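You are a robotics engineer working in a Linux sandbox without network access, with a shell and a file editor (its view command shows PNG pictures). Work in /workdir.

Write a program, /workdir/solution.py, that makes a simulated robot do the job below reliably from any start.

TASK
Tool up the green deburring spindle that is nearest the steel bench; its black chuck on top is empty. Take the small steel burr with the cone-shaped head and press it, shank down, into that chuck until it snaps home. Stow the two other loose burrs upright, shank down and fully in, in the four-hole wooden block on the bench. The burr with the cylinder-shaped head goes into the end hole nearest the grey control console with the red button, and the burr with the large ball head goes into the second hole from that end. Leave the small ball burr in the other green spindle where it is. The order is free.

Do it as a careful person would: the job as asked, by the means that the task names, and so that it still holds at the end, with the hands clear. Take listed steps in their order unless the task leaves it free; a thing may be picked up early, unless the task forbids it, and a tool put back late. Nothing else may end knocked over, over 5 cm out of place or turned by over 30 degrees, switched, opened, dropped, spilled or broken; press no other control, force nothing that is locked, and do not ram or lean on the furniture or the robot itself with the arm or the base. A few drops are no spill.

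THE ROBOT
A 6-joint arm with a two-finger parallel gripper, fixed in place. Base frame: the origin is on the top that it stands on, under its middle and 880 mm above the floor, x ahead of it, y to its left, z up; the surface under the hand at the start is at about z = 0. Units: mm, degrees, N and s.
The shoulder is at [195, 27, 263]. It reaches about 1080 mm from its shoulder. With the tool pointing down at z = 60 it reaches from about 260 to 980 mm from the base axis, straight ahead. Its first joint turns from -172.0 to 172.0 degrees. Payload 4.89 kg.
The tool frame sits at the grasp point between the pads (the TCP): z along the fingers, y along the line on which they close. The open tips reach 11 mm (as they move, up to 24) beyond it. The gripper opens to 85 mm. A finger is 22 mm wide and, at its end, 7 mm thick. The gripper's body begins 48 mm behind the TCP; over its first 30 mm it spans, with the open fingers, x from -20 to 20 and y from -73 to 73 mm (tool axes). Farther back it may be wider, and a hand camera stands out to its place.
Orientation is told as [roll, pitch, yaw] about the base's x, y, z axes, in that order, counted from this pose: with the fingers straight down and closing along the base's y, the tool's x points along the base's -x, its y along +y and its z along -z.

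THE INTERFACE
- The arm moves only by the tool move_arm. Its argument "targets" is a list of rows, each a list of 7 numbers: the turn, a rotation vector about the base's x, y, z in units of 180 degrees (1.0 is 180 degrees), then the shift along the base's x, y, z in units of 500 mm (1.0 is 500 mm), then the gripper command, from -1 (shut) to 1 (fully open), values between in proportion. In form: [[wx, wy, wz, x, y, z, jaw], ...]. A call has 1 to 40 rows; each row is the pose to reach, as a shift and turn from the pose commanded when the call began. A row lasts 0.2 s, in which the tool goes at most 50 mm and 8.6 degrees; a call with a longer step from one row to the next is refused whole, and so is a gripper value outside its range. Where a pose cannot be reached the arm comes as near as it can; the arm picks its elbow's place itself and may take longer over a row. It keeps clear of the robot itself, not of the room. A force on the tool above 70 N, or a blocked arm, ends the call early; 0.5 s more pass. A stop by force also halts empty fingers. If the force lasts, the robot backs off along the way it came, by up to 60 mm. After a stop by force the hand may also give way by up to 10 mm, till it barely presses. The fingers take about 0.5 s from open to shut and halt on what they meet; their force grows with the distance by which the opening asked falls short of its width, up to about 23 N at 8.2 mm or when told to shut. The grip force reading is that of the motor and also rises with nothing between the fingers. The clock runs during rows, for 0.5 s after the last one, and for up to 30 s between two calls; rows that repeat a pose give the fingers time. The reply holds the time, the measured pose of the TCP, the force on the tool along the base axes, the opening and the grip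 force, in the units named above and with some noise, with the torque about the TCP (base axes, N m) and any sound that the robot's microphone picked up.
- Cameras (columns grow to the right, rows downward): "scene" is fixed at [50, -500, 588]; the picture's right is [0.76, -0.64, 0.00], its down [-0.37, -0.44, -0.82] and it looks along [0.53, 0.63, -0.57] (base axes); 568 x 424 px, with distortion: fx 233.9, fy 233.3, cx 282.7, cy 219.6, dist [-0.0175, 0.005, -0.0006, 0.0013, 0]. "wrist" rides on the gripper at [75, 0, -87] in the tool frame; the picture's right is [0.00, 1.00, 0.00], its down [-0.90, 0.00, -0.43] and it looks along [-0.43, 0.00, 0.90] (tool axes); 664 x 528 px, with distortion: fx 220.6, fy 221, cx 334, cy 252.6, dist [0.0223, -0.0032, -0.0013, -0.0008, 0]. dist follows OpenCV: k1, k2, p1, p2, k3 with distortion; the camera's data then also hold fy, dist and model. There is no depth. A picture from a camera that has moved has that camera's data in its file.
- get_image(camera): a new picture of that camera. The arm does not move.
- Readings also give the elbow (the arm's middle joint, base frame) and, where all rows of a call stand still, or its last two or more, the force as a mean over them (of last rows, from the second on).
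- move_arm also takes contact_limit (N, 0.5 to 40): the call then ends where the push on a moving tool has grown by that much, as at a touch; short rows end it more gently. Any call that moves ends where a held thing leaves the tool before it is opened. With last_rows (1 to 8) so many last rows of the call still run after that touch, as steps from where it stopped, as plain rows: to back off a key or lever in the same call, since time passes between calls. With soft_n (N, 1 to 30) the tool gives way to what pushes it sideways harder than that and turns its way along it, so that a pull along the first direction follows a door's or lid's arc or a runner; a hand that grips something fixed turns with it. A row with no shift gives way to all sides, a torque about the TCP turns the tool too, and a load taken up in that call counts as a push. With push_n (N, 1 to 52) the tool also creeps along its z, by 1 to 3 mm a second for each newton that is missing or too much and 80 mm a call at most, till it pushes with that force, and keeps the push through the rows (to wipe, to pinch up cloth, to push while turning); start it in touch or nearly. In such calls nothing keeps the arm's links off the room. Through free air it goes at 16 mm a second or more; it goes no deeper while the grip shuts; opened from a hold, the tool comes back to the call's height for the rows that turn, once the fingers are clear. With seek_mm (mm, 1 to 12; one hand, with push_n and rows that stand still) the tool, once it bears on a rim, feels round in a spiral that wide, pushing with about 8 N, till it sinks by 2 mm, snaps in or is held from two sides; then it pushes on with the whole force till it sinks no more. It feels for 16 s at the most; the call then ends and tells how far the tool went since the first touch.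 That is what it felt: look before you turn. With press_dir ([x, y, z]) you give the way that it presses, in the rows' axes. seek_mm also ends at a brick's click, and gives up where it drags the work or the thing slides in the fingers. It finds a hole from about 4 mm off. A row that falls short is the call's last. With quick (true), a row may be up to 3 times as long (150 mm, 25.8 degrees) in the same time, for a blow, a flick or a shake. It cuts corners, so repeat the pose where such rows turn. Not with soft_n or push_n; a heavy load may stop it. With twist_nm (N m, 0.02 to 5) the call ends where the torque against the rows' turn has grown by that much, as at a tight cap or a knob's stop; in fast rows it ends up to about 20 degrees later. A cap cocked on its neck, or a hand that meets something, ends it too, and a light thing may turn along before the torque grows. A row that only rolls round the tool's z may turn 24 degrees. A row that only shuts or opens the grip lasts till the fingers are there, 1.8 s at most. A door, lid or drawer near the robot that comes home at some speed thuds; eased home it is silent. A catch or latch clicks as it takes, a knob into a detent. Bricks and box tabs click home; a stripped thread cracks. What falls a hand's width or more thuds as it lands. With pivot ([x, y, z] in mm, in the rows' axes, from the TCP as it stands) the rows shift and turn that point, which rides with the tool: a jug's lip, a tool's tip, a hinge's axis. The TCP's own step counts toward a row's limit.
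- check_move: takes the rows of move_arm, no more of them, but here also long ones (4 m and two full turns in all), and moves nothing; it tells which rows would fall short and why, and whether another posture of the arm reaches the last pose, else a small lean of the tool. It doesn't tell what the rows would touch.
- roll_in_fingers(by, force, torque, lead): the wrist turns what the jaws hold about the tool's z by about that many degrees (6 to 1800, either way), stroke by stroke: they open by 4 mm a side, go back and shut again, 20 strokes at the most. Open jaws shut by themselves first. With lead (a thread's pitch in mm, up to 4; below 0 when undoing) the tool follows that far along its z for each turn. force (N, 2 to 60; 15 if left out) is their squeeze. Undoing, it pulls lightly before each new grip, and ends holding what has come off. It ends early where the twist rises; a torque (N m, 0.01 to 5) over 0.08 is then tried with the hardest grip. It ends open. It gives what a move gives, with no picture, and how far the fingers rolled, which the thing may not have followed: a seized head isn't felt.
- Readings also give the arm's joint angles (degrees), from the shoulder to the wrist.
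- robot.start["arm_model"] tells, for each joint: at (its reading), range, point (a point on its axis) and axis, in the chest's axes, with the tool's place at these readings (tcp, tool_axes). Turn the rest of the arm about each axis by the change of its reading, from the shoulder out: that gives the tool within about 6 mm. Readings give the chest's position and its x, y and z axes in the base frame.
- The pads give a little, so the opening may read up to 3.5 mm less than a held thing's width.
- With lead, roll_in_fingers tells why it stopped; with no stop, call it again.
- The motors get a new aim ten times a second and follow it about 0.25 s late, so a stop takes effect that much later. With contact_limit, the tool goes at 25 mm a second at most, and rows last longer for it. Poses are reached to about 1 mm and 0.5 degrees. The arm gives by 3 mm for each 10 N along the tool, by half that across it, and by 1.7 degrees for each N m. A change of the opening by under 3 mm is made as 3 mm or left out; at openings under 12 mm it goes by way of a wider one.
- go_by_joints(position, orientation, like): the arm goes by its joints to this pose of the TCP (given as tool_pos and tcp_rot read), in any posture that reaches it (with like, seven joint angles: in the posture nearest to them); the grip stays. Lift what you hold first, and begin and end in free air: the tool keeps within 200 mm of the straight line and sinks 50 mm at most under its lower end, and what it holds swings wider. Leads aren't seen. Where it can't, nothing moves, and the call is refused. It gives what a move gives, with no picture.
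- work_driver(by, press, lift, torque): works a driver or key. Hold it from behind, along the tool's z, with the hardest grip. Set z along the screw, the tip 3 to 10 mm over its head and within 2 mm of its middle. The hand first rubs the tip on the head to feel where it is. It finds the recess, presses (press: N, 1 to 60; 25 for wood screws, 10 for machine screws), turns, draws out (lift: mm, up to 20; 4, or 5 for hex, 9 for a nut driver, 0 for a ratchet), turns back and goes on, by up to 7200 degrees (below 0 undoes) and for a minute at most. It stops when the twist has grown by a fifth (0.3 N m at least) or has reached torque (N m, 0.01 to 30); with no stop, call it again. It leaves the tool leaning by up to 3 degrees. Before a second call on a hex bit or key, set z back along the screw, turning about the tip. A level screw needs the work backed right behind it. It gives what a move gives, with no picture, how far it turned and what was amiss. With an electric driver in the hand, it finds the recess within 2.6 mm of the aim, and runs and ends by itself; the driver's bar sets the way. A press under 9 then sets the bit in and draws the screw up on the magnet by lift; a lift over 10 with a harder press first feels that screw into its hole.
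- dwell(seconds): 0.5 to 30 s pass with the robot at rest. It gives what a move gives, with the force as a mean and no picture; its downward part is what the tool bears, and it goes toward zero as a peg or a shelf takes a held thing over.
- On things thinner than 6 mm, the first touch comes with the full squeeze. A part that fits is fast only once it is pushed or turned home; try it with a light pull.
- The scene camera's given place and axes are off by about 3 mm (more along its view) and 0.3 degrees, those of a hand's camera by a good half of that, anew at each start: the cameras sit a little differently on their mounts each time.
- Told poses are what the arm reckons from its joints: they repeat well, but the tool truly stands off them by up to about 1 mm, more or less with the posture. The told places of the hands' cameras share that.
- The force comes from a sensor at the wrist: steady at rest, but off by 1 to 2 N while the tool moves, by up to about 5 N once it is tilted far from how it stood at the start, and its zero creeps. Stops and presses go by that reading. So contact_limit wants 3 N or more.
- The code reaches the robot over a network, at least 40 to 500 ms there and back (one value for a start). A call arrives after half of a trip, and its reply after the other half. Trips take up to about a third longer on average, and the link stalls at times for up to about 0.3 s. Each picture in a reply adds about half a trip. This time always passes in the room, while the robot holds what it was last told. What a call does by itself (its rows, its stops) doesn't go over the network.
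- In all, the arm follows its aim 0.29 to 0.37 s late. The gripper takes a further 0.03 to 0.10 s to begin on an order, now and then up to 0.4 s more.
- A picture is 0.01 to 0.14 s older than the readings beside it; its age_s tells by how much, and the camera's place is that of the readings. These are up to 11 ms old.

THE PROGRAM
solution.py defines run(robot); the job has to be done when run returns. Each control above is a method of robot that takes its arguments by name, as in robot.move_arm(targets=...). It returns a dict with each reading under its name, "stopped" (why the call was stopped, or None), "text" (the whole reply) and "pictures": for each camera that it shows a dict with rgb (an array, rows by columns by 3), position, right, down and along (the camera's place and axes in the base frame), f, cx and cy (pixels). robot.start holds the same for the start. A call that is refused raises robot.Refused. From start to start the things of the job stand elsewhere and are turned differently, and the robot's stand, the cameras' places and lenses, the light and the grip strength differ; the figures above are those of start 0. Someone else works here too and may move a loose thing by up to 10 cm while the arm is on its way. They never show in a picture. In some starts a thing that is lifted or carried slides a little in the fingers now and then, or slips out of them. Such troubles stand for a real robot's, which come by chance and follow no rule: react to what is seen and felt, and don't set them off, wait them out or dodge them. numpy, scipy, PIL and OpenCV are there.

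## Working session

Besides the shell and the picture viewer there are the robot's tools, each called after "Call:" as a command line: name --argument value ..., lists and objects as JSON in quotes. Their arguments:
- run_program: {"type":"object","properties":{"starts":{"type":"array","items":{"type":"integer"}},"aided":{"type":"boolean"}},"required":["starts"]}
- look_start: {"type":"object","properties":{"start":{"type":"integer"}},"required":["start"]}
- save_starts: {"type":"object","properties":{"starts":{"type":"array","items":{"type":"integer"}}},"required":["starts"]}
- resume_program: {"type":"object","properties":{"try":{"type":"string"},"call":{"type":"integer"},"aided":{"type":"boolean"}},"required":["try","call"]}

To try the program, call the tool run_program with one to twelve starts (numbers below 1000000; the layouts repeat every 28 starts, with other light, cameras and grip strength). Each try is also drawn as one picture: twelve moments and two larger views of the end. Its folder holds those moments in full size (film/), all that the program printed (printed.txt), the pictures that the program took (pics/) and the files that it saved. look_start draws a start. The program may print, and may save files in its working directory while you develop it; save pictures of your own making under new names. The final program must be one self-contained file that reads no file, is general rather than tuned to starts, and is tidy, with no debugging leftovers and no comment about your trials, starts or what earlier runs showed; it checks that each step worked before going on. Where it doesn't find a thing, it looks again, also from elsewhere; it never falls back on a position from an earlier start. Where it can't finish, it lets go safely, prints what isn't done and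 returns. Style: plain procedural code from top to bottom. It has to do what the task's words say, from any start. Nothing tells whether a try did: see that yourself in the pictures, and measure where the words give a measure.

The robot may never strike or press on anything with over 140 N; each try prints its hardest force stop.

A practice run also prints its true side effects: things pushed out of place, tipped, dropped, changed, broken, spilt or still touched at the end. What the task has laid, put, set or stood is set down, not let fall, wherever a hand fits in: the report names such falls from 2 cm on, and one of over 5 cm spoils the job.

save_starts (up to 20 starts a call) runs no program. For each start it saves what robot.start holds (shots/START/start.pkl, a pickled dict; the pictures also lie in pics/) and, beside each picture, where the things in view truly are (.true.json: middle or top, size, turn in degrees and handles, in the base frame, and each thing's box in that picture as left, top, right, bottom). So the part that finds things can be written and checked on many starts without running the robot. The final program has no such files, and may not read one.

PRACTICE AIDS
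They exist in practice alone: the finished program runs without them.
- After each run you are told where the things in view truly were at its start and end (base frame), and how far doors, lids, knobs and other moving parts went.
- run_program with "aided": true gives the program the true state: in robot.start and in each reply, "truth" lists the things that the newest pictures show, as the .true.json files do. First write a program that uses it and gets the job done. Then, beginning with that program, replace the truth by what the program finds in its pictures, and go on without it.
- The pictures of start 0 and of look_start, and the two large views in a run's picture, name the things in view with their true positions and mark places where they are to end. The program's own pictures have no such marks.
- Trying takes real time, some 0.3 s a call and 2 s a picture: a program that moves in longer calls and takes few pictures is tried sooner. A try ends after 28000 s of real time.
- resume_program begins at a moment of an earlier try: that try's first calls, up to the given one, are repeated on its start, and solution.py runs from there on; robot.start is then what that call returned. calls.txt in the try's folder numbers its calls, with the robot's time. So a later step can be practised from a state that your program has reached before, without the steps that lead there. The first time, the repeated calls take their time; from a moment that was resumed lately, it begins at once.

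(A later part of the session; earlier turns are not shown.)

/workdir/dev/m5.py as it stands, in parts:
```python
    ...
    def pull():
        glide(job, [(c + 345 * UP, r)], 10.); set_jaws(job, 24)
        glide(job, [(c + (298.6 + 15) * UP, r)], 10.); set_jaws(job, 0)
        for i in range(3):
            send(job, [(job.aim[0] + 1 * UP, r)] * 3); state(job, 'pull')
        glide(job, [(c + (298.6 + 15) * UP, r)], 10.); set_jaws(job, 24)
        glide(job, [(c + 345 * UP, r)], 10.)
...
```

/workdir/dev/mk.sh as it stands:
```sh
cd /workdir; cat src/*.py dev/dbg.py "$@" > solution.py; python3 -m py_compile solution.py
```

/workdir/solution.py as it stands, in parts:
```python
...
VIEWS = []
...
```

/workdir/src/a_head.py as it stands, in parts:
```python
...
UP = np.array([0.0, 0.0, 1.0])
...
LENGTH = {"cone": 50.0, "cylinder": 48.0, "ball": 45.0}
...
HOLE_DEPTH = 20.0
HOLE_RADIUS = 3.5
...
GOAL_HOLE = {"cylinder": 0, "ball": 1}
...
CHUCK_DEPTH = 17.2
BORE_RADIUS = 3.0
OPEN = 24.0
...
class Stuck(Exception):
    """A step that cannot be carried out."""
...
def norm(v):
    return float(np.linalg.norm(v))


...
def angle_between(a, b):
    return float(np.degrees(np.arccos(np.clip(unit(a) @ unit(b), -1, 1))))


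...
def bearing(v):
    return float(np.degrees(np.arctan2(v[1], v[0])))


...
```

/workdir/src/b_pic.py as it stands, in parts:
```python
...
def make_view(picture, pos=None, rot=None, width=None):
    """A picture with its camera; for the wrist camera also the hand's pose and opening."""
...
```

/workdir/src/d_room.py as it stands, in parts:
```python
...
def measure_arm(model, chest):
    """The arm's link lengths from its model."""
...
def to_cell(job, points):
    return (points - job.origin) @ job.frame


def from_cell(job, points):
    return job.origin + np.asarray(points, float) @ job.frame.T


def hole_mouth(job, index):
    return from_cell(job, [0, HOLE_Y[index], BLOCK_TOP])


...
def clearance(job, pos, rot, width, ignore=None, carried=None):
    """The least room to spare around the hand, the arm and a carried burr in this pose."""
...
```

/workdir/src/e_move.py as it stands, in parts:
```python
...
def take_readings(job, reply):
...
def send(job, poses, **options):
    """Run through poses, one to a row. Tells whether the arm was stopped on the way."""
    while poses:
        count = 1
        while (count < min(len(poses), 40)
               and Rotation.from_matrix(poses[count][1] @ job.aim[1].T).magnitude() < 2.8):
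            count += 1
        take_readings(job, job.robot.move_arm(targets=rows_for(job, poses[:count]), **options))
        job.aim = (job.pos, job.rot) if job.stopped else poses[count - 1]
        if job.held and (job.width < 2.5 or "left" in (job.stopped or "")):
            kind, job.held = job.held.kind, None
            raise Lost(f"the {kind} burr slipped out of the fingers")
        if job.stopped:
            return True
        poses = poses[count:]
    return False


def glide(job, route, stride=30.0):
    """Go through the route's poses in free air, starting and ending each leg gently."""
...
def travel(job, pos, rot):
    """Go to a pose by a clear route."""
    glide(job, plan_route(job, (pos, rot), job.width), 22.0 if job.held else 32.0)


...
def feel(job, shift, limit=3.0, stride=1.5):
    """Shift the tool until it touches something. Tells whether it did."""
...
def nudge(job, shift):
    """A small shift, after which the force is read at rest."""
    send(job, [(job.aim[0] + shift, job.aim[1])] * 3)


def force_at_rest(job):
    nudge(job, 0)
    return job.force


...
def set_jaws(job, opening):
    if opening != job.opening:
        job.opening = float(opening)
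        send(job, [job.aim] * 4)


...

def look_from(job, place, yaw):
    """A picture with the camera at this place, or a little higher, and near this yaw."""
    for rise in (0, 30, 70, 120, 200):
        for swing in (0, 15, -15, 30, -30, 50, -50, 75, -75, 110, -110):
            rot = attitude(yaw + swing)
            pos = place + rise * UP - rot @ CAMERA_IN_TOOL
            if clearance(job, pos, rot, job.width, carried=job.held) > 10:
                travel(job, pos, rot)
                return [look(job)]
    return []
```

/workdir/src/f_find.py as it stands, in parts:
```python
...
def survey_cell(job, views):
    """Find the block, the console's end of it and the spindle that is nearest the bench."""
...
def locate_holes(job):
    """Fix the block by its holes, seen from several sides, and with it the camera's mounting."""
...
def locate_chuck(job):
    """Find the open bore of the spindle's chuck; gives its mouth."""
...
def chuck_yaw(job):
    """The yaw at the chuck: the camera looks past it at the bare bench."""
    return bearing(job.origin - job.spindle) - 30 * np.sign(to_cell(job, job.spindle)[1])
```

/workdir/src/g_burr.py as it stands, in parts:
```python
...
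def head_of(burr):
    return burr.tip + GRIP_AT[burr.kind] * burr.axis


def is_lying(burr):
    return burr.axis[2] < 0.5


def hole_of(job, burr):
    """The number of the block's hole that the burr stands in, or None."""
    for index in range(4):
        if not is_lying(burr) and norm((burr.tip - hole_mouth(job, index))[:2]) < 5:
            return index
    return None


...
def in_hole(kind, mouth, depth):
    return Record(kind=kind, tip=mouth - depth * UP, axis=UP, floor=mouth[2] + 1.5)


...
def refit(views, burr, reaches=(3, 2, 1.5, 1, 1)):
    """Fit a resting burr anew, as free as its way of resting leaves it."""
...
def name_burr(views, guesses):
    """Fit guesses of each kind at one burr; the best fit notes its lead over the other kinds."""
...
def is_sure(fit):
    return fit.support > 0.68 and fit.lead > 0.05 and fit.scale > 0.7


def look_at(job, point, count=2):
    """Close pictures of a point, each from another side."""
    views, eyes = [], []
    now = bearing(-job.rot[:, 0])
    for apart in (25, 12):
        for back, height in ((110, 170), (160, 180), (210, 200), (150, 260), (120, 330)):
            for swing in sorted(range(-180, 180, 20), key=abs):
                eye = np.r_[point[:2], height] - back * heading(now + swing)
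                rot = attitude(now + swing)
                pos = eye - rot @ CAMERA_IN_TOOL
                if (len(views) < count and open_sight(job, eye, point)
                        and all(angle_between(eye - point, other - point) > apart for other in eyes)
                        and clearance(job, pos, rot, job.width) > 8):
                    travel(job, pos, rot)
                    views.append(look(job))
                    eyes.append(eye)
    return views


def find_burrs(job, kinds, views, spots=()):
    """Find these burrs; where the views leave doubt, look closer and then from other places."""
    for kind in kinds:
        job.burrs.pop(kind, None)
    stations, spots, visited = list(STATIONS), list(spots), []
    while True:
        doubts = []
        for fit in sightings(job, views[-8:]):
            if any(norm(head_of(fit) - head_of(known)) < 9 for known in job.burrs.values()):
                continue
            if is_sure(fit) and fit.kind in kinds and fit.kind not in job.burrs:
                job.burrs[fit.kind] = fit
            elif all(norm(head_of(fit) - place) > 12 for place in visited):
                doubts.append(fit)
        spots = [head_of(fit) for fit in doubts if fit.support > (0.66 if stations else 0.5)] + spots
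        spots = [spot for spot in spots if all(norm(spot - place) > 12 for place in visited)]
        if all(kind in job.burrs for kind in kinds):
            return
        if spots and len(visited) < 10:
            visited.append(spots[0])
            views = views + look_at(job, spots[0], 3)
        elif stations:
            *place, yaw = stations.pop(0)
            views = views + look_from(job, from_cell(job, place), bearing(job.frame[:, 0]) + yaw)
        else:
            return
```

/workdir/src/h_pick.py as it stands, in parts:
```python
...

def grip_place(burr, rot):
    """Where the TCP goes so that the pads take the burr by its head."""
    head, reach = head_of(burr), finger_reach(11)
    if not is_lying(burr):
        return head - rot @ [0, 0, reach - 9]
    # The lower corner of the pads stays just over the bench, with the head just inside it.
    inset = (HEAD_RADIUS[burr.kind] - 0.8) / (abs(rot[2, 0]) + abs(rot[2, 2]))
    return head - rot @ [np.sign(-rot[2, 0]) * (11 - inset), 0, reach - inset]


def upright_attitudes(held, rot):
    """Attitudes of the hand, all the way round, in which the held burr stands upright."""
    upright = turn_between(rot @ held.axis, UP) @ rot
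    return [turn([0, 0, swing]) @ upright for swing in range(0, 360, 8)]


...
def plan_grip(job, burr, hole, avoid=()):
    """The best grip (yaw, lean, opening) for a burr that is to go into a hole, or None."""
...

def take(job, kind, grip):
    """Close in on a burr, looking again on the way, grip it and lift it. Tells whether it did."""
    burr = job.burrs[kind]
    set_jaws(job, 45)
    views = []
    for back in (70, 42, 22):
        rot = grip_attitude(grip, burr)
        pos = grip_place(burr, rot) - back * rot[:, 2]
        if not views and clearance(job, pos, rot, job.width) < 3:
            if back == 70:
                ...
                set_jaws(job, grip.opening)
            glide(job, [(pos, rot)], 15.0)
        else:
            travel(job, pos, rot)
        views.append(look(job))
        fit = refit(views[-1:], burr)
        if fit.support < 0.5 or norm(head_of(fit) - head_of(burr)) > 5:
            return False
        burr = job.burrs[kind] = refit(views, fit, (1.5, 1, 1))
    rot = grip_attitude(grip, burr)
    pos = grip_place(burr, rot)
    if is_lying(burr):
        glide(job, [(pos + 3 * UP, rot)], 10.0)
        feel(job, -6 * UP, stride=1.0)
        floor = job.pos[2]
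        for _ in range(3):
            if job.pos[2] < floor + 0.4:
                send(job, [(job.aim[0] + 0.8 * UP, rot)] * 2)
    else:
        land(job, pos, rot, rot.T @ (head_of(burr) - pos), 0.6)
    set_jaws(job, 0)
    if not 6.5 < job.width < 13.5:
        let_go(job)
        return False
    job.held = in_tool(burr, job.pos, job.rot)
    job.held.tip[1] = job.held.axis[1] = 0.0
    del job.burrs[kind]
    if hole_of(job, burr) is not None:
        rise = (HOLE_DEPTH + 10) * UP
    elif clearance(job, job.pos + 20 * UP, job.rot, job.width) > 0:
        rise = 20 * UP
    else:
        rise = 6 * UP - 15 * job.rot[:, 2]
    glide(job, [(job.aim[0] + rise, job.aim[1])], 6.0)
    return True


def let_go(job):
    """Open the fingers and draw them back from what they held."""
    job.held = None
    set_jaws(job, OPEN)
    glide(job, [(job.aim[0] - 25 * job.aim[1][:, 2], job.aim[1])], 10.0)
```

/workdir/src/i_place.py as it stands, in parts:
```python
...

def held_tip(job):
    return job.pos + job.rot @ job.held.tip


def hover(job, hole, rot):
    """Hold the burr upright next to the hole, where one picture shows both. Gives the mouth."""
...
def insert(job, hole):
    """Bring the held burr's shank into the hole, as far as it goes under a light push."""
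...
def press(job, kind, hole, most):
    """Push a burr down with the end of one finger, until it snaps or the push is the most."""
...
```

```bash
cd /workdir; cat > src/j_main.py <<'EOF'
# ---------------------------------------------------------------- the job

def block_hole(job, index):
    return Record(mouth=hole_mouth(job, index), depth=HOLE_DEPTH, radius=HOLE_RADIUS, berth=11,
                  yaw=bearing(job.frame[:, 0]))


def goal_hole(job, kind):
    return job.chuck if kind == "cone" else block_hole(job, GOAL_HOLE[kind])


def stands_at(burr, hole):
    return not is_lying(burr) and norm((burr.tip - hole.mouth)[:2]) < 5


def is_free(job, hole):
    return hole is not None and not any(stands_at(burr, hole) for burr in job.burrs.values())


def spare_holes(job):
    return [hole for index in (3, 2) for hole in [block_hole(job, index)] if is_free(job, hole)]


def next_move(job, kinds):
    """The burr to take next, with its grip and its hole. A spare hole serves to change the grip."""
    moves = [(kind, goal_hole(job, kind)) for kind in kinds
             if kind != "cone" or not is_lying(job.burrs[kind])]
    moves += [(kind, hole) for kind in kinds for hole in spare_holes(job)
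              if hole_of(job, job.burrs[kind]) not in (2, 3)]
    for kind, hole in moves:
        grip = is_free(job, hole) and plan_grip(job, job.burrs[kind], hole, job.missed[kind])
        if grip:
            return kind, grip, hole
    raise Stuck(f"no grip with room for the {' or the '.join(kinds)} burr")


def set_into(job, hole):
    burr = insert(job, hole)
    job.burrs[burr.kind] = burr
    let_go(job)


def put_aside(job):
    """Free the hand: the held burr goes into a spare hole or else onto the open bench."""
    for hole in spare_holes(job)[:1]:
        try:
            return set_into(job, hole)
        except Stuck:
            if not job.held:
                raise
    places = [from_cell(job, [x, y, 12]) for x in (-70, -110, 60) for y in (60, 110, 10)]
    poses = [(place - rot @ job.held.tip, rot) for place in places
             for rot in upright_attitudes(job.held, job.rot)[::3]]
    travel(job, *max(poses, key=lambda pose: min(clearance(job, *pose, OPEN), 12)))
    feel(job, -20 * UP, stride=1.0)
    job.last_seen = held_tip(job)
    let_go(job)


def holds_fast(job):
    """Try the burr in the chuck with a light pull."""
    burr = job.burrs["cone"]
    grip = plan_grip(job, burr, None)
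    if grip is None or not grasp(job, "cone", grip):
        return False
    start, zero = job.aim[0], force_at_rest(job)[2]
    for _ in range(6):
        if zero - job.force[2] < 3:
            nudge(job, 0.6 * UP)
    fast = zero - job.force[2] >= 3
    nudge(job, start - job.aim[0])
    job.burrs["cone"] = burr
    let_go(job)
    return fast


def inspect(job, kind):
    """See that this very burr stands in its hole. Gives how far it stands out too high, or None."""
    hole = goal_hole(job, kind)
    views = look_at(job, hole.mouth + 15 * UP)
    fit = name_burr(views, [in_hole(other, hole.mouth, hole.depth - high)
                            for other in SHAPES for high in (0, 4, 8)])
    if fit.support < 0.45 or fit.kind != kind and fit.lead > 0.04:
        job.last_seen = head_of(job.burrs.pop(kind))
        return None
    if fit.kind != kind:
        fit = refit(views, job.burrs[kind])
    job.burrs[kind] = fit
    return fit.tip[2] - (hole.mouth[2] - hole.depth)


def drive_home(job, kind):
    """Finish a burr that stands in its own hole. Tells whether it is home."""
    hole = goal_hole(job, kind)
    if kind == "cone":
        for most in (32, 45):
            press(job, kind, hole, most)
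            if job.snapped or holds_fast(job):
                return inspect(job, kind) is not None
        return False
    high = inspect(job, kind)
    if high is not None and high > 1.5:
        press(job, kind, hole, 8)
        high = inspect(job, kind)
    return high is not None and high < 2


def next_step(job):
    """Do the next thing that is needed: put a burr aside, find, move or finish one."""
    if job.held:
        return put_aside(job)
    todo = [kind for kind in SHAPES if kind not in job.done and goal_hole(job, kind)]
    for kind in todo:
        if kind in job.burrs and stands_at(job.burrs[kind], goal_hole(job, kind)):
            if drive_home(job, kind):
                job.done.add(kind)
            return None
    missing = [kind for kind in todo if kind not in job.burrs]
    if missing:
        find_burrs(job, missing, [], [job.last_seen])
    known = [kind for kind in todo if kind in job.burrs]
    if not known:
        raise Stuck(f"the {' and the '.join(missing)} burr could not be found")
    kind, grip, hole = next_move(job, known)
    if grasp(job, kind, grip):
        lift(job)
        job.snapped = job.snapped and kind != "cone"
        return set_into(job, hole)
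    job.missed[kind].append(grip)
    job.last_seen = head_of(job.burrs.pop(kind))
    return None


def start_job(robot):
    job = Record(robot=robot, hands={}, furniture={}, burrs={}, held=None, spindle=None, chuck=None,
                 mount=np.zeros(6), opening=85.0, snapped=False, done=set(),
                 missed={kind: [] for kind in SHAPES})
    job.arm = measure_arm(robot.start["arm_model"], np.array(robot.start["chest position"], float))
    take_readings(job, robot.start)
    job.aim = job.pos, job.rot
    return job


def look_around(job):
    """Find the block, the burrs and the chuck."""
    pictures = job.robot.start["pictures"]
    survey_cell(job, [make_view(pictures["scene"]),
                      make_view(pictures["wrist"], job.pos, job.rot, job.width)])
    views = locate_holes(job)
    job.last_seen = job.origin
    find_burrs(job, list(SHAPES), views)
    try:
        job.chuck = Record(mouth=locate_chuck(job), depth=CHUCK_DEPTH, radius=BORE_RADIUS, berth=17,
                           yaw=chuck_yaw(job))
    except Stuck as trouble:
        print(trouble)


def work(job):
    """Take steps until all is done or the troubles have been too many."""
    troubles = 0
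    for _ in range(30):
        if len(job.done) == len(SHAPES) - (job.chuck is None) or troubles > 4:
            return
        try:
            next_step(job)
        except Lost as trouble:
            print(trouble)
        except Stuck as trouble:
            print(trouble)
            troubles += 1


def withdraw(job):
    """Leave the empty hand open and well above the bench."""
    if job.held:
        put_aside(job)
    look_from(job, from_cell(job, [-110, 50, 330]), bearing(job.frame[:, 0]))


def run(robot):
    job = start_job(robot)
    try:
        look_around(job)
        work(job)
        withdraw(job)
    except (Stuck, robot.Refused) as trouble:
        print(trouble)
    for kind in SHAPES:
        if kind not in job.done:
            print(f"Not done: the {kind} burr is not home.")
EOF
python3 - <<'EOF'
import re
s=open('src/h_pick.py').read()
s=s.replace('''def take(job, kind, grip):
    """Close in on a burr, looking again on the way, grip it and lift it. Tells whether it did."""''','''def grasp(job, kind, grip):
    """Close in on a burr, looking again on the way, and grip it. Tells whether it did."""''')
s=s.replace('''        burr = job.burrs[kind] = refit(views, fit, (1.5, 1, 1))
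''','''        burr = job.burrs[kind] = refit(views, fit, (1.5, 1, 1))
    rivals = [refit(views, Record(kind=other, tip=burr.tip + slide * burr.axis, axis=burr.axis,
                                  floor=burr.floor))
              for other in SHAPES if other != kind for slide in ((-3, 0, 3) if is_lying(burr) else (0,))]
    if max(rival.support for rival in rivals) > burr.support + 0.04:
        return False
''')
a=s.index("    del job.burrs[kind]\n"); b=s.index("def let_go")
s=s[:a]+'''    del job.burrs[kind]
    return True


def lift(job):
    """Raise the burr just gripped out of its hole or off the bench."""
    if norm(to_cell(job, held_tip(job))[0]) < 5 and (job.rot @ job.held.axis)[2] > 0.5:
        rise = (HOLE_DEPTH + 10) * UP
    elif clearance(job, job.pos + 20 * UP, job.rot, job.width) > 0:
        rise = 20 * UP
    else:
        rise = 6 * UP - 15 * job.rot[:, 2]
    glide(job, [(job.aim[0] + rise, job.aim[1])], 6.0)


'''+s[b:]
s=s.replace('''def grip_place''','''def held_tip(job):
    return job.pos + job.rot @ job.held.tip


def grip_place''')
open('src/h_pick.py','w').write(s)
s=open('src/i_place.py').read()
s=s.replace('''def held_tip(job):
    return job.pos + job.rot @ job.held.tip


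''','')
s=s.rstrip()+"\n\n\n"
open('src/i_place.py','w').write(s)

s=open('src/e_move.py').read()
s=s.replace('''            kind, job.held = job.held.kind, None
''','''            kind, job.last_seen, job.held = job.held.kind, held_tip(job) * [1, 1, 0], None
''')
s=s.replace('''            if clearance(job, pos, rot, job.width, carried=job.held) > 10:
                travel(job, pos, rot)
                return [look(job)]
    return []''','''            if clearance(job, pos, rot, 85) > 10:
                return [go_and_look(job, pos, rot)]
    return []''')
s=s.replace('''def look_from''','''def go_and_look(job, pos, rot):
    """A picture from this pose, between the fully opened fingers."""
    travel(job, pos, rot)
    set_jaws(job, 85)
    return look(job)


def look_from''')
open('src/e_move.py','w').write(s)

s=open('src/g_burr.py').read()
s=s.replace('''                eye = np.r_[point[:2], height] - back''','''                eye = np.r_[point[:2], height + max(point[2] - 45, 0)] - back''')
s=s.replace('''                        and clearance(job, pos, rot, job.width) > 8):
                    travel(job, pos, rot)
                    views.append(look(job))
''','''                        and clearance(job, pos, rot, 85) > 8):
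                    views.append(go_and_look(job, pos, rot))
''')
a=s.index("            if any(norm(head_of(fit) - head_of(known))"); b=s.index("        spots = [head_of(fit) for fit in doubts")
s=s[:a]+'''            near = [kind for kind, known in job.burrs.items()
                    if norm(head_of(fit) - head_of(known)) < 9]
            if is_sure(fit) and all(
                    kind in kinds and (kind not in job.burrs or fit.lead > job.burrs[kind].lead)
                    for kind in near + [fit.kind]):
                for kind in near:
                    del job.burrs[kind]
                job.burrs[fit.kind] = fit
            elif not near:
                doubts.append(fit)
'''+s[b:]
open('src/g_burr.py','w').write(s)
EOF
cat > dev/dbg.py <<'EOF'

# ---- development only
import time as _time, pickle as _pickle
np.set_printoptions(precision=2, suppress=True, linewidth=200)
TRUE = {}; VIEWS = []; _LOG = open('log.txt', 'w')
def log(job, *a):
    print(f'[{job.robot.n} {job.robot.t:.0f}s]', *a, file=_LOG, flush=True)
class Spy:
    def __init__(self, robot):
        self.robot, self.start, self.Refused = robot, robot.start, robot.Refused
        self.n = 0; self.t = 0
        self.note(robot.start)
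    def note(self, r):
        for t in r.get('truth', []) or []:
            TRUE[t['name']] = t
        self.t = r.get('time', self.t)
    def __getattr__(self, name):
        f = getattr(self.robot, name)
        def call(**kw):
            r = f(**kw); self.n += 1; self.note(r)
            odd = [l for l in r['text'].split('\n') if l.startswith('heard')]
            if odd or r.get('stopped') and ('contact_limit' not in kw or 'touch' not in r['stopped'] and 'contact' not in r['stopped']):
                print(f'[{self.n}] !!', r['stopped'], odd, r['wrist_force'], r['tool_pos'], r['gripper_width'], file=_LOG, flush=True)
            return r
        return call
_look = look
def look(job):
    v = _look(job)
    VIEWS.append(dict(n=job.robot.n, pos=job.pos, rot=job.rot, width=job.width, mount=job.mount.copy(), truth={k: t for k, t in TRUE.items() if 'burr' in k or 'chuck' in k}))
    with open('views.pkl', 'wb') as f: _pickle.dump(VIEWS, f)
    return v
NAME = dict(cone='cone burr', cylinder='cylinder burr', ball='large ball burr')
def _wrap(name, after):
    f = globals()[name]
    def g(job, *a, **k):
        try: r = f(job, *a, **k)
        except Stuck as e:
            log(job, name, 'RAISED', e); raise
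        after(job, r, *a, **k); return r
    globals()[name] = g
def _g(job, r):
    h = job.held; t = TRUE.get(NAME[h.kind])
    c = job.pos + job.rot @ (h.tip + LENGTH[h.kind] / 2 * h.axis)
    log(job, '  gauge', r is not None, 'tip', h.tip.round(1), 'ax', np.degrees(h.axis[:2]).round(), f'tilt {angle_between(job.rot @ h.axis, UP):.1f}', 'w', job.width, *(('err', (c - t['centre']).round(1), t['tilt']) if t else ()))
_wrap('gauge', _g)
for _n in ('lower_straight', 'tilt_in'):
    _wrap(_n, lambda job, r, mouth, *a, _n=_n: log(job, '  ' + _n, (held_tip(job) - mouth).round(1), job.force))
_wrap('sink', lambda job, r, hole, mouth, free: log(job, '  sink', (held_tip(job) - mouth).round(1), job.force - free))
_wrap('stands_in', lambda job, r, *a: log(job, '  stands_in', r))
_wrap('next_move', lambda job, r, *a, **k: log(job, 'move', r[0], {k: round(float(v), 1) for k, v in vars(r[1]).items()}, to_cell(job, r[2].mouth).round()))
_wrap('grasp', lambda job, r, *a, **k: log(job, ' grasp', a[0], r, job.width))
_wrap('hover', lambda job, r, hole, rot: log(job, '  hover', None if r is None else r - hole.mouth, f'yaw {bearing(job.rot[:,1]) - 90 - bearing(job.frame[:,0]):.0f}'))
_wrap('sightings', lambda job, r, *a: log(job, '  sight', [f'{f.kind[:3]} {to_cell(job, head_of(f)).round()} {f.support:.2f} {f.lead:.2f} {f.scale:.1f}' for f in r]))
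_wrap('press', lambda job, r, *a: log(job, ' press', a[0], job.snapped))
_wrap('holds_fast', lambda job, r, *a: log(job, ' holds_fast', r))
_wrap('inspect', lambda job, r, kind: log(job, ' inspect', kind, r and round(r, 1), kind in job.burrs and round(job.burrs[kind].support, 2)))
_wrap('put_aside', lambda job, r: log(job, ' put aside'))
_wrap('insert', lambda job, r, *a: None)
def save_job(job):
    with open('job.pkl', 'wb') as f: _pickle.dump({k: v for k, v in vars(job).items() if k not in ('robot', 'hands')} | {'hands': {}}, f)
_wrap('look_around', lambda job, r: (save_job(job), log(job, 'chuck', job.chuck and job.chuck.mouth)))
_wrap('work', lambda job, r: log(job, 'DONE', job.done))
_run = run
def run(robot):
    _run(Spy(robot))
EOF
dev/mk.sh
```

```text
(no output)
```

Call:
run_program --starts '[0,1,4]' --aided true

```text
start 0: the program ran to its end; ended at 356 s after 219 calls; force stops 0; side effects: none; picture: runs/027_start0/film.png
truly, at the start (base frame, mm): near spindle chuck middle [428.0, -44.0, 273.0], turned to 0.0 degrees (shut 0.0, open 360.0); cylinder burr middle [189.0, -300.0, 4.0], turned -90.0 degrees; fourth burr hole top [270.0, -369.0, 8.0], turned -90.0 degrees; large ball burr middle [178.0, -267.0, 23.0], turned 109.0 degrees; third burr hole top [270.0, -333.0, 8.0], turned -90.0 degrees; near spindle switch middle [219.0, -465.0, 110.0], turned to 0.0 degrees (shut 0.0, open 80.0); far spindle switch middle [219.0, -540.0, 110.0], turned to 0.0 degrees (shut 0.0, open 80.0); near brush switch middle [219.0, -615.0, 110.0], turned to 0.0 degrees (shut 0.0, open 80.0); console emergency stop button middle [300.0, -750.0, 250.0], slid to 0.0 (shut 0.0, open 6.0); cone burr middle [270.0, -261.0, 33.0],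 turned -90.0 degrees; far brush switch middle [219.0, -690.0, 110.0], turned to 0.0 degrees (shut 0.0, open 80.0); near spindle nose middle [428.0, -44.0, 204.0], turned to 0.0 degrees (shut -4.0, open 4.0)
truly, at the end (base frame, mm): near spindle chuck middle [428.0, -45.0, 273.0], turned to 3.8 degrees (shut 0.0, open 360.0); cylinder burr middle [189.0, -300.0, 4.0], turned -90.0 degrees; fourth burr hole top [270.0, -369.0, 8.0], turned -90.0 degrees; large ball burr middle [178.0, -267.0, 23.0], turned 109.0 degrees; third burr hole top [270.0, -333.0, 8.0], turned -90.0 degrees; cone burr middle [428.0, -45.0, 289.0], turned -79.0 degrees; near spindle switch middle [219.0, -465.0, 110.0], turned to 0.0 degrees (shut 0.0, open 80.0); near spindle nose middle [428.0, -45.0, 204.0], turned to 0.0 degrees (shut -4.0, open 4.0); far spindle switch middle [219.0, -540.0, 110.0], turned to 0.0 degrees (shut 0.0, open 80.0); near brush switch middle [219.0, -615.0, 110.0], turned to 0.0 degrees (shut 0.0, open 80.0)
truly, parts that move: near spindle chuck turns from 0 (shut) to 360 (open) degrees: 0 at the start, -0.1 to 6.3 on the way, 3.8 at the end; near spindle switch turns from 0 (shut) to 80 (open) degrees: 0 at the start, 0 to 0 on the way, 0 at the end; far spindle switch turns from 0 (shut) to 80 (open) degrees: 0 at the start, 0 to 0 on the way, 0 at the end; near brush switch turns from 0 (shut) to 80 (open) degrees: 0 at the start, 0 to 0 on the way, 0 at the end; console emergency stop button slides from 0 (shut) to 6 (open) mm: 0 at the start, 0 to 0 on the way, 0 at the end; far brush switch turns from 0 (shut) to 80 (open) degrees: 0 at the start, 0 to 0 on the way, 0 at the end; near spindle nose turns from -4 (shut) to 4 (open) degrees: 0 at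 the start, -0.4 to 0.5 on the way, 0 at the end; far spindle nose turns from -4 (shut) to 4 (open) degrees: 0 at the start, 0 to 0 on the way, 0 at the end
row 1 steps farther than a row can; nothing moved
Not done: the cylinder burr is not home.
Not done: the ball burr is not home.

start 1: the program ran to its end; ended at 305 s after 134 calls; force stops 0; side effects: none; picture: runs/027_start1/film.png
truly, at the start (base frame, mm): near spindle chuck middle [334.0, 271.0, 273.0], turned to 0.0 degrees (shut 0.0, open 360.0); cylinder burr middle [346.0, -78.0, 4.0], turned -45.0 degrees; fourth burr hole top [452.0, -70.0, 8.0], turned -45.0 degrees; third burr hole top [426.0, -45.0, 8.0], turned -45.0 degrees; near spindle nose middle [334.0, 271.0, 204.0], turned to 0.0 degrees (shut -4.0, open 4.0); small ball burr middle [576.0, 527.0, 284.0], turned -45.0 degrees; far spindle chuck middle [576.0, 527.0, 267.0], turned to 0.0 degrees (shut 0.0, open 360.0); far spindle nose middle [576.0, 527.0, 201.0], turned to 0.0 degrees (shut -4.0, open 4.0)
truly, at the end (base frame, mm): near spindle chuck middle [334.0, 271.0, 273.0], turned to -0.6 degrees (shut 0.0, open 360.0); cylinder burr middle [346.0, -78.0, 4.0], turned -45.0 degrees; fourth burr hole top [452.0, -70.0, 8.0], turned -45.0 degrees; large ball burr middle [426.0, -45.0, 31.0], turned -152.0 degrees; third burr hole top [426.0, -45.0, 8.0], turned -45.0 degrees; near spindle switch middle [484.0, -174.0, 110.0], turned to 0.0 degrees (shut 0.0, open 80.0); near spindle nose middle [334.0, 271.0, 204.0], turned to -0.0 degrees (shut -4.0, open 4.0); cone burr middle [334.0, 271.0, 289.0], turned -63.0 degrees; far spindle switch middle [537.0, -227.0, 110.0], turned to 0.0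 degrees (shut 0.0, open 80.0); near brush switch middle [590.0, -280.0, 110.0], turned to 0.0 degrees (shut 0.0, open 80.0)
truly, parts that move: near spindle chuck turns from 0 (shut) to 360 (open) degrees: 0 at the start, -0.6 to 0 on the way, -0.6 at the end; near spindle nose turns from -4 (shut) to 4 (open) degrees: 0 at the start, -0.3 to 0.2 on the way, -0 at the end; far spindle chuck turns from 0 (shut) to 360 (open) degrees: 0 at the start, 0 to 0 on the way, 0 at the end; far spindle nose turns from -4 (shut) to 4 (open) degrees: 0 at the start, 0 to 0 on the way, 0 at the end; console emergency stop button slides from 0 (shut) to 6 (open) mm: 0 at the start, 0 to 0 on the way, 0 at the end; near spindle switch turns from 0 (shut) to 80 (open) degrees: 0 at the start, 0 to 0 on the way, 0 at the end; far spindle switch turns from 0 (shut) to 80 (open) degrees: 0 at the start, 0 to 0 on the way, 0 at the end; near brush switch turns from 0 (shut) to 80 (open) degrees: 0 at the start, 0 to 0 on the way, 0 at the end
no grip with room for the cylinder burr
no grip with room for the cylinder burr
no grip with room for the cylinder burr
no grip with room for the cylinder burr
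no grip with room for the cylinder burr
Not done: the cylinder burr is not home.

start 4: the program ran to its end; ended at 277 s after 135 calls; force stops 0; side effects: pressed on guard frame with the arm or base; picture: runs/027_start4/film.png
truly, at the start (base frame, mm): near spindle chuck middle [428.0, -45.0, 273.0], turned to 0.0 degrees (shut 0.0, open 360.0); cylinder burr middle [189.0, -300.0, 4.0], turned -90.0 degrees; fourth burr hole top [270.0, -369.0, 8.0], turned -90.0 degrees; large ball burr middle [99.0, -329.0, 23.0], turned 4.0 degrees; third burr hole top [270.0, -333.0, 8.0], turned -90.0 degrees; small ball burr middle [780.0, -35.0, 284.0], turned -90.0 degrees; far spindle chuck middle [780.0, -35.0, 267.0], turned to 0.0 degrees (shut 0.0, open 360.0); near spindle nose middle [428.0, -45.0, 204.0], turned to 0.0 degrees (shut -4.0, open 4.0); far spindle nose middle [780.0, -35.0, 201.0], turned to 0.0 degrees (shut -4.0, open 4.0)
truly, at the end (base frame, mm): cylinder burr middle [189.0, -300.0, 4.0], turned -90.0 degrees; fourth burr hole top [270.0, -369.0, 8.0], turned -90.0 degrees; large ball burr middle [99.0, -329.0, 23.0], turned 4.0 degrees; third burr hole top [270.0, -333.0, 8.0], turned -90.0 degrees; near spindle switch middle [219.0, -465.0, 110.0], turned to 0.0 degrees (shut 0.0, open 80.0); far spindle switch middle [219.0, -540.0, 110.0], turned to 0.0 degrees (shut 0.0, open 80.0); near brush switch middle [219.0, -615.0, 110.0], turned to 0.0 degrees (shut 0.0, open 80.0); far brush switch middle [219.0, -690.0, 110.0], turned to 0.0 degrees (shut 0.0, open 80.0)
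truly, parts that move: near spindle chuck turns from 0 (shut) to 360 (open) degrees: 0 at the start, 0 to 4 on the way, 3.9 at the end; far spindle chuck turns from 0 (shut) to 360 (open) degrees: 0 at the start, 0 to 0 on the way, 0 at the end; near spindle nose turns from -4 (shut) to 4 (open) degrees: 0 at the start, -0.3 to 0.4 on the way, -0 at the end; far spindle nose turns from -4 (shut) to 4 (open) degrees: 0 at the start, 0 to 0 on the way, 0 at the end; near spindle switch turns from 0 (shut) to 80 (open) degrees: 0 at the start, 0 to 0 on the way, 0 at the end; far spindle switch turns from 0 (shut) to 80 (open) degrees: 0 at the start, 0 to 0 on the way, 0 at the end; near brush switch turns from 0 (shut) to 80 (open) degrees: 0 at the start, 0 to 0 on the way, 0 at the end; console emergency stop button slides from 0 (shut) to 6 (open) mm: 0 at the start, 0 to 0 on the way, 0 at the end
the arm was stopped: stopped in row 16: the arm was blocked (upper arm on something outside); the commanded pose is now the measured one
the arm was stopped: stopped in row 4: the arm was blocked (upper arm on something outside); the commanded pose is now the measured one
the arm was stopped: stopped in row 2: the arm was blocked (upper arm on something outside); the commanded pose is now the measured one
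the arm was stopped: stopped in row 2: the arm was blocked (upper arm on something outside); the commanded pose is now the measured one
the arm was stopped: stopped in row 2: the arm was blocked (upper arm on something outside); the commanded pose is now the measured one
Not done: the cylinder burr is not home.
Not done: the ball burr is not home.
```

```bash
cd /workdir; for s in 0 1 4; do echo "== $s"; cut -c1-220 runs/027_start$s/log.txt; done
```

```text
== 0
[13 35s]   sight ['cyl [-96.  15.   5.] 0.83 0.17 1.4', 'con [-0. 54. 42.] 0.83 0.51 1.7', 'bal [-92.  48.  39.] 0.77 0.18 1.7', 'cyl [104.  55.   6.] 0.43 0.13 0.0']
[22 54s] chuck [428.33 -44.17 281.6 ]
[22 54s] move cone {'yaw': -150.2, 'lean': 0.0, 'opening': 24.0, 'merit': 3.1} [159. 271. 282.]
[32 71s]  grasp cone True 10.9
[36 83s]   gauge True tip [ 0.2 -0.5 47.9] ax [0. 0.] tilt 1.6 w 10.9 err [0.1 0.8 1. ] 1
[38 85s]   gauge True tip [ 0.2 -0.3 48.3] ax [0. 0.] tilt 0.2 w 10.9 err [-0.3  0.8  0.2] 0
[38 85s]   hover [-0.01  0.25  0.  ] yaw -150
[42] !! stopped in row 8: the force on the tool changed by as much as was asked; the commanded pose now lies on the row's line, as far along as the tool got [] [0.3, -0.5, 0.5] [428.3, -44.1, 330.0] 10.9
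[42 92s]   lower_straight [ 0.2 -0.2  0. ] [ 0.3 -0.5  0.5]
[65] !! stopped in row 4: the force on the tool changed by as much as was asked; the commanded pose now lies on the row's line, as far along as the tool got [] [1.3, 0.0, 1.5] [428.9, -44.4, 328.8] 10.4
[65 125s]   tilt_in [ 1.5 -0.5 -1.2] [1.3 0.  1.5]
[68 130s]   gauge True tip [-2.4 -2.1 46.6] ax [5. 3.] tilt 5.8 w 10.4 err [1.  0.1 0.4] 5
[70 131s]   gauge True tip [-2.5 -1.8 46.8] ax [5. 3.] tilt 0.2 w 10.4 err [0.  0.4 0.8] 0
[70 131s]   hover [0.26 0.03 0.  ] yaw -174
[73] !! stopped in row 8: the force on the tool changed by as much as was asked; the commanded pose now lies on the row's line, as far along as the tool got [] [-1.0, -0.9, 0.5] [427.0, -43.8, 329.1] 10.4
[73 137s]   lower_straight [ 0.1 -0.3  0. ] [-1.  -0.9  0.5]
[95] !! stopped in row 4: the force on the tool changed by as much as was asked; the commanded pose now lies on the row's line, as far along as the tool got [] [-0.4, -0.6, 1.4] [426.5, -43.2, 328.7] 10.4
[95 169s]   tilt_in [-0.5  0.2 -0.4] [-0.4 -0.6  1.4]
[98 175s]   gauge True tip [-1.8 -2.8 46.5] ax [4. 5.] tilt 1.9 w 10.4 err [0.7 0.8 0.8] 2
[100 177s]   gauge True tip [-1.7 -3.  46.5] ax [5. 5.] tilt 0.3 w 10.4 err [-0.1  0.5  0.8] 1
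[100 177s]   hover [-0.    0.48  0.  ] yaw -126
[105] !! stopped in row 7: the force on the tool changed by as much as was asked; the commanded pose now lies on the row's line, as far along as the tool got [] [-0.5, -0.7, 1.2] [426.5, -44.7, 328.5] 10.4
[105 185s]   lower_straight [-0.1 -0.2  0. ] [-0.5 -0.7  1.2]
[132] !! stopped in row 3: the force on the tool changed by as much as was asked; the commanded pose now lies on the row's line, as far along as the tool got [] [0.8, 0.0, 0.8] [428.2, -44.2, 324.9] 10.4
[132 225s]   tilt_in [ 1.9  0.5 -3.6] [0.8 0.  0.8]
[135] !! stopped in row 4: the force on the tool changed by as much as was asked; the commanded pose now lies on the row's line, as far along as the tool got [] [1.0, -0.8, 0.3] [428.3, -44.0, 324.8] 10.4
[138] !! stopped in row 4: the force on the tool changed by as much as was asked; the commanded pose now lies on the row's line, as far along as the tool got [] [0.7, -0.4, 0.4] [428.4, -44.1, 324.7] 10.4
[141] !! stopped in row 4: the force on the tool changed by as much as was asked; the commanded pose now lies on the row's line, as far along as the tool got [] [0.4, -0.2, 0.3] [428.5, -44.3, 324.5] 10.4
[144] !! stopped in row 4: the force on the tool changed by as much as was asked; the commanded pose now lies on the row's line, as far along as the tool got [] [0.3, -1.2, 0.1] [428.5, -43.8, 324.4] 10.4
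[147] !! stopped in row 4: the force on the tool changed by as much as was asked; the commanded pose now lies on the row's line, as far along as the tool got [] [0.4, -1.0, 0.6] [428.6, -44.2, 324.3] 10.4
[147 245s]   sink [ 2.3  0.5 -4.2] [ 0.2 -0.5  0.3]
[150 250s]   gauge True tip [-4.4 -4.6 46.4] ax [8. 7.] tilt 4.1 w 10.4 err [-0.2  0.4 -0.3] 4
[152 251s]   gauge True tip [-3.5 -4.3 45.2] ax [9. 7.] tilt 1.0 w 10.4 err [1.2 0.3 1.8] 0
[152 251s]   hover [0.41 0.15 0.  ] yaw -150
[155] !! stopped in row 6: the force on the tool changed by as much as was asked; the commanded pose now lies on the row's line, as far along as the tool got [] [-0.5, -0.1, 1.0] [425.3, -44.2, 328.4] 10.4
[155 256s]   lower_straight [-0.6 -0.5 -0. ] [-0.5 -0.1  1. ]
[176 287s]   tilt_in [-0.6 -0.9 -6.6] [-0.6 -0.6  2.8]
[179] !! stopped in row 5: the force on the tool changed by as much as was asked; the commanded pose now lies on the row's line, as far along as the tool got [] [-0.3, 0.4, 0.0] [425.4, -44.5, 320.7] 10.4
[182] !! stopped in row 9: the force on the tool changed by as much as was asked; the commanded pose now lies on the row's line, as far along as the tool got [] [0.0, 0.1, -0.2] [425.6, -44.5, 315.2] 10.4
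[185] !! stopped in row 8: the force on the tool changed by as much as was asked; the commanded pose now lies on the row's line, as far along as the tool got [] [0.2, 0.3, 1.2] [425.7, -44.5, 311.3] 10.4
[185 301s]   sink [ -0.2  -0.8 -17.1] [0.4 0.1 1.6]
[186 301s]   stands_in True
[193] !! stopped in row 9: the force on the tool changed by as much as was asked; the commanded pose now lies on the row's line, as far along as the tool got [] [-0.3, 0.2, 1.1] [426.9, -40.9, 339.0] 0.0
[200] !! None ['heard: snap'] [-0.6, 0.5, 15.9] [427.1, -41.6, 337.5] 0.0
[201 325s]  press cone True
[206 335s]  inspect cone -0.7 0.84
[206 335s] move cylinder {'yaw': 180.0, 'lean': -60.0, 'opening': 24.0, 'merit': -1.4} [ -0. -54.  28.]
== 1
[13 35s]   sight ['cyl [-96.  15.   5.] 0.84 0.10 1.4', 'con [-0. 54. 42.] 0.77 0.44 1.7', 'cyl [104.  45.   5.] 0.45 0.06 0.0']
[16 50s]   sight ['cyl [-96.  15.   5.] 0.84 0.10 1.4', 'con [-0. 54. 42.] 0.77 0.44 1.7', 'cyl [104.  45.   5.] 0.45 0.06 0.0']
[19 64s]   sight ['cyl [-96.  15.   5.] 0.84 0.10 1.4', 'con [-0. 54. 42.] 0.77 0.44 1.7', 'cyl [104.  45.   5.] 0.45 0.06 0.0']
[21 73s]   sight ['bal [-357.  -11.   39.] 0.93 0.24 0.7', 'cyl [-96.  15.   5.] 0.84 0.10 1.4', 'con [-0. 54. 42.] 0.77 0.44 1.7', 'cyl [104.  45.   5.] 0.45 0.06 0.0']
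[28 103s]   sight ['bal [-357.  -12.   39.] 0.90 0.27 1.3', 'cyl [-96.  15.   5.] 0.78 0.11 0.9', 'cyl [104.  45.   5.] 0.50 0.08 0.0']
[37 122s] chuck [334.46 270.9  281.6 ]
[37 122s] move cone {'yaw': -87.6, 'lean': -12.0, 'opening': 24.0, 'merit': -0.8} [157. 271. 282.]
[47 140s]  grasp cone True 10.8
[50 149s]   gauge True tip [-8.5  0.1 49.2] ax [12.  0.] tilt 1.7 w 10.8 err [ 0.3 -0.8 -1.7] 1
[52 151s]   gauge True tip [-8.6 -0.  49.3] ax [12.  0.] tilt 0.2 w 10.8 err [-0.2 -0.7 -2. ] 0
[52 151s]   hover [-0.12  0.15  0.  ] yaw -148
[56] !! stopped in row 10: the force on the tool changed by as much as was asked; the commanded pose now lies on the row's line, as far along as the tool got [] [0.8, 0.0, 0.6] [333.5, 268.7, 330.0] 10.8
[56 158s]   lower_straight [ 0.1  0.2 -0. ] [0.8 0.  0.6]
[78 191s]   tilt_in [ 0.1  0.4 -6.9] [0.7 0.7 0.2]
[81] !! stopped in row 12: the force on the tool changed by as much as was asked; the commanded pose now lies on the row's line, as far along as the tool got [] [0.4, -0.3, 1.0] [333.6, 268.6, 313.4] 10.8
[81 197s]   sink [  0.3   0.1 -16.6] [-0.8 -0.1  1.5]
[82 197s]   stands_in True
[90] !! stopped in row 8: the force on the tool changed by as much as was asked; the commanded pose now lies on the row's line, as far along as the tool got [] [0.3, 0.0, 1.1] [331.1, 272.4, 338.7] 0.0
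[97] !! None ['heard: snap'] [0.0, 0.1, 14.1] [331.8, 272.3, 337.5] 0.0
[98 223s]  press cone True
[103 233s]  inspect cone -0.8 0.87
[103 233s] move ball {'yaw': -68.1, 'lean': -12.0, 'opening': 24.0, 'merit': 8.2} [  0. -18.  28.]
[114 258s]  grasp ball True 11.1
[118 271s]   gauge True tip [-9.3 -0.3 54.4] ax [13.  0.] tilt 0.6 w 11.1 err [ 1.  -0.1 -1.8] 0
[118 271s]   hover [ 0.14 -0.17  0.  ] yaw -1
[121 278s]   lower_straight [-0.4  0.1 -4.9] [ 0.6 -0.5 -0.3]
[124 285s]   sink [  0.2   0.2 -22.1] [0.2 0.5 0.1]
[125 285s]   stands_in True
[132 298s]  inspect ball 0.0 0.83
[132 298s] next_move RAISED no grip with room for the cylinder burr
[132 298s] next_move RAISED no grip with room for the cylinder burr
[132 298s] next_move RAISED no grip with room for the cylinder burr
[132 298s] next_move RAISED no grip with room for the cylinder burr
[132 298s] next_move RAISED no grip with room for the cylinder burr
[132 298s] DONE {'cone', 'ball'}
== 4
[13 37s]   sight ['con [-0. 54. 42.] 0.80 0.45 1.7', 'cyl [-97.  16.   4.] 0.69 0.04 1.4', 'cyl [103.  45.   6.] 0.45 0.16 0.0']
[20 65s]   sight ['cyl [-96.  15.   5.] 0.87 0.43 1.2', 'con [-0. 54. 42.] 0.80 0.42 1.7', 'bal [-171.  -14.   39.] 0.80 0.24 1.4']
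[28 78s] chuck [427.91 -44.91 281.6 ]
[28 78s] move cone {'yaw': -149.8, 'lean': 0.0, 'opening': 24.0, 'merit': 3.4} [157. 270. 282.]
[38 97s]  grasp cone True 10.8
[42 110s]   gauge True tip [-0.2 -0.5 48.7] ax [0. 1.] tilt 0.8 w 10.8 err [-0.4 -0.6  0.4] 1
[42 110s]   hover [-0.15  0.32  0.  ] yaw -149
[45] !! stopped in row 8: the force on the tool changed by as much as was asked; the commanded pose now lies on the row's line, as far along as the tool got [] [-0.1, 0.0, 0.2] [428.3, -45.0, 330.0] 10.8
[45 115s]   lower_straight [-0.1 -0.3  0. ] [-0.1  0.   0.2]
[68] !! stopped in row 3: the force on the tool changed by as much as was asked; the commanded pose now lies on the row's line, as far along as the tool got [] [0.3, 1.4, 0.7] [430.7, -44.2, 329.9] 10.8
[68 151s]   tilt_in [ 2.2  0.6 -0.1] [0.3 1.4 0.7]
[71 156s]   gauge True tip [-2.6 -0.1 48.3] ax [4. 1.] tilt 4.2 w 10.8 err [ 0.1  0.1 -0.4] 4
[73 158s]   gauge True tip [-2.7  0.  48.3] ax [4. 1.] tilt 0.2 w 10.8 err [-0.2 -0.4  0.2] 0
[73 158s]   hover [-0.05  0.1   0.  ] yaw -173
[76] !! stopped in row 7: the force on the tool changed by as much as was asked; the commanded pose now lies on the row's line, as far along as the tool got [] [0.3, -0.2, 0.5] [427.2, -44.8, 330.0] 10.8
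[76 164s]   lower_straight [ 0.3 -0.3 -0. ] [ 0.3 -0.2  0.5]
[99 200s]   tilt_in [-0.6 -0.2 -8.4] [-0.1 -0.6 -0.4]
[102] !! stopped in row 11: the force on the tool changed by as much as was asked; the commanded pose now lies on the row's line, as far along as the tool got [] [-0.3, -0.3, 0.4] [426.5, -44.8, 313.2] 10.8
[102 206s]   sink [ -0.6  -0.4 -16.8] [-0.5 -0.3  1.2]
[103 206s]   stands_in True
[112] !! stopped in row 9: the force on the tool changed by as much as was asked; the commanded pose now lies on the row's line, as far along as the tool got [] [0.1, -0.1, 0.5] [425.5, -41.8, 338.1] 0.0
[119] !! None ['heard: snap'] [-0.7, 0.0, 15.1] [426.6, -42.5, 336.7] 0.0
[120 236s]  press cone True
[125 246s]  inspect cone -0.4 0.83
[125 246s] move cylinder {'yaw': 179.7, 'lean': -50.0, 'opening': 24.0, 'merit': -2.1} [  0. -54.  28.]
[127] !! stopped in row 16: the arm was blocked (upper arm on something outside); the commanded pose is now the measured one [] [0.7, -0.5, -0.9] [278.1, -178.4, 346.8] 45.2
[127 255s] grasp RAISED the arm was stopped: stopped in row 16: the arm was blocked (upper arm on something outside); the commanded pose is now the measured one
[127 255s] move cylinder {'yaw': 179.7, 'lean': -50.0, 'opening': 24.0, 'merit': -2.1} [  0. -54.  28.]
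[128] !! stopped in row 4: the arm was blocked (upper arm on something outside); the commanded pose is now the measured one [] [0.2, 0.6, -0.9] [268.3, -184.5, 328.2] 45.2
[128 257s] grasp RAISED the arm was stopped: stopped in row 4: the arm was blocked (upper arm on something outside); the commanded pose is now the measured one
[128 257s] move cylinder {'yaw': 179.7, 'lean': -50.0, 'opening': 24.0, 'merit': -2.1} [  0. -54.  28.]
[129] !! stopped in row 2: the arm was blocked (upper arm on something outside); the commanded pose is now the measured one [] [0.5, 0.7, -1.0] [268.7, -182.1, 326.4] 45.2
[129 258s] grasp RAISED the arm was stopped: stopped in row 2: the arm was blocked (upper arm on something outside); the commanded pose is now the measured one
[129 258s] move cylinder {'yaw': 179.7, 'lean': -50.0, 'opening': 24.0, 'merit': -2.1} [  0. -54.  28.]
[130] !! stopped in row 2: the arm was blocked (upper arm on something outside); the commanded pose is now the measured one [] [0.6, 0.6, -1.0] [269.7, -179.6, 325.5] 45.2
[130 259s] grasp RAISED the arm was stopped: stopped in row 2: the arm was blocked (upper arm on something outside); the commanded pose is now the measured one
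[130 259s] move cylinder {'yaw': 179.7, 'lean': -50.0, 'opening': 24.0, 'merit': -2.1} [  0. -54.  28.]
[131] !! stopped in row 2: the arm was blocked (upper arm on something outside); the commanded pose is now the measured one [] [0.6, 0.3, -1.1] [270.3, -177.9, 323.8] 45.2
[131 261s] grasp RAISED the arm was stopped: stopped in row 2: the arm was blocked (upper arm on something outside); the commanded pose is now the measured one
[131 261s] DONE {'cone'}
```

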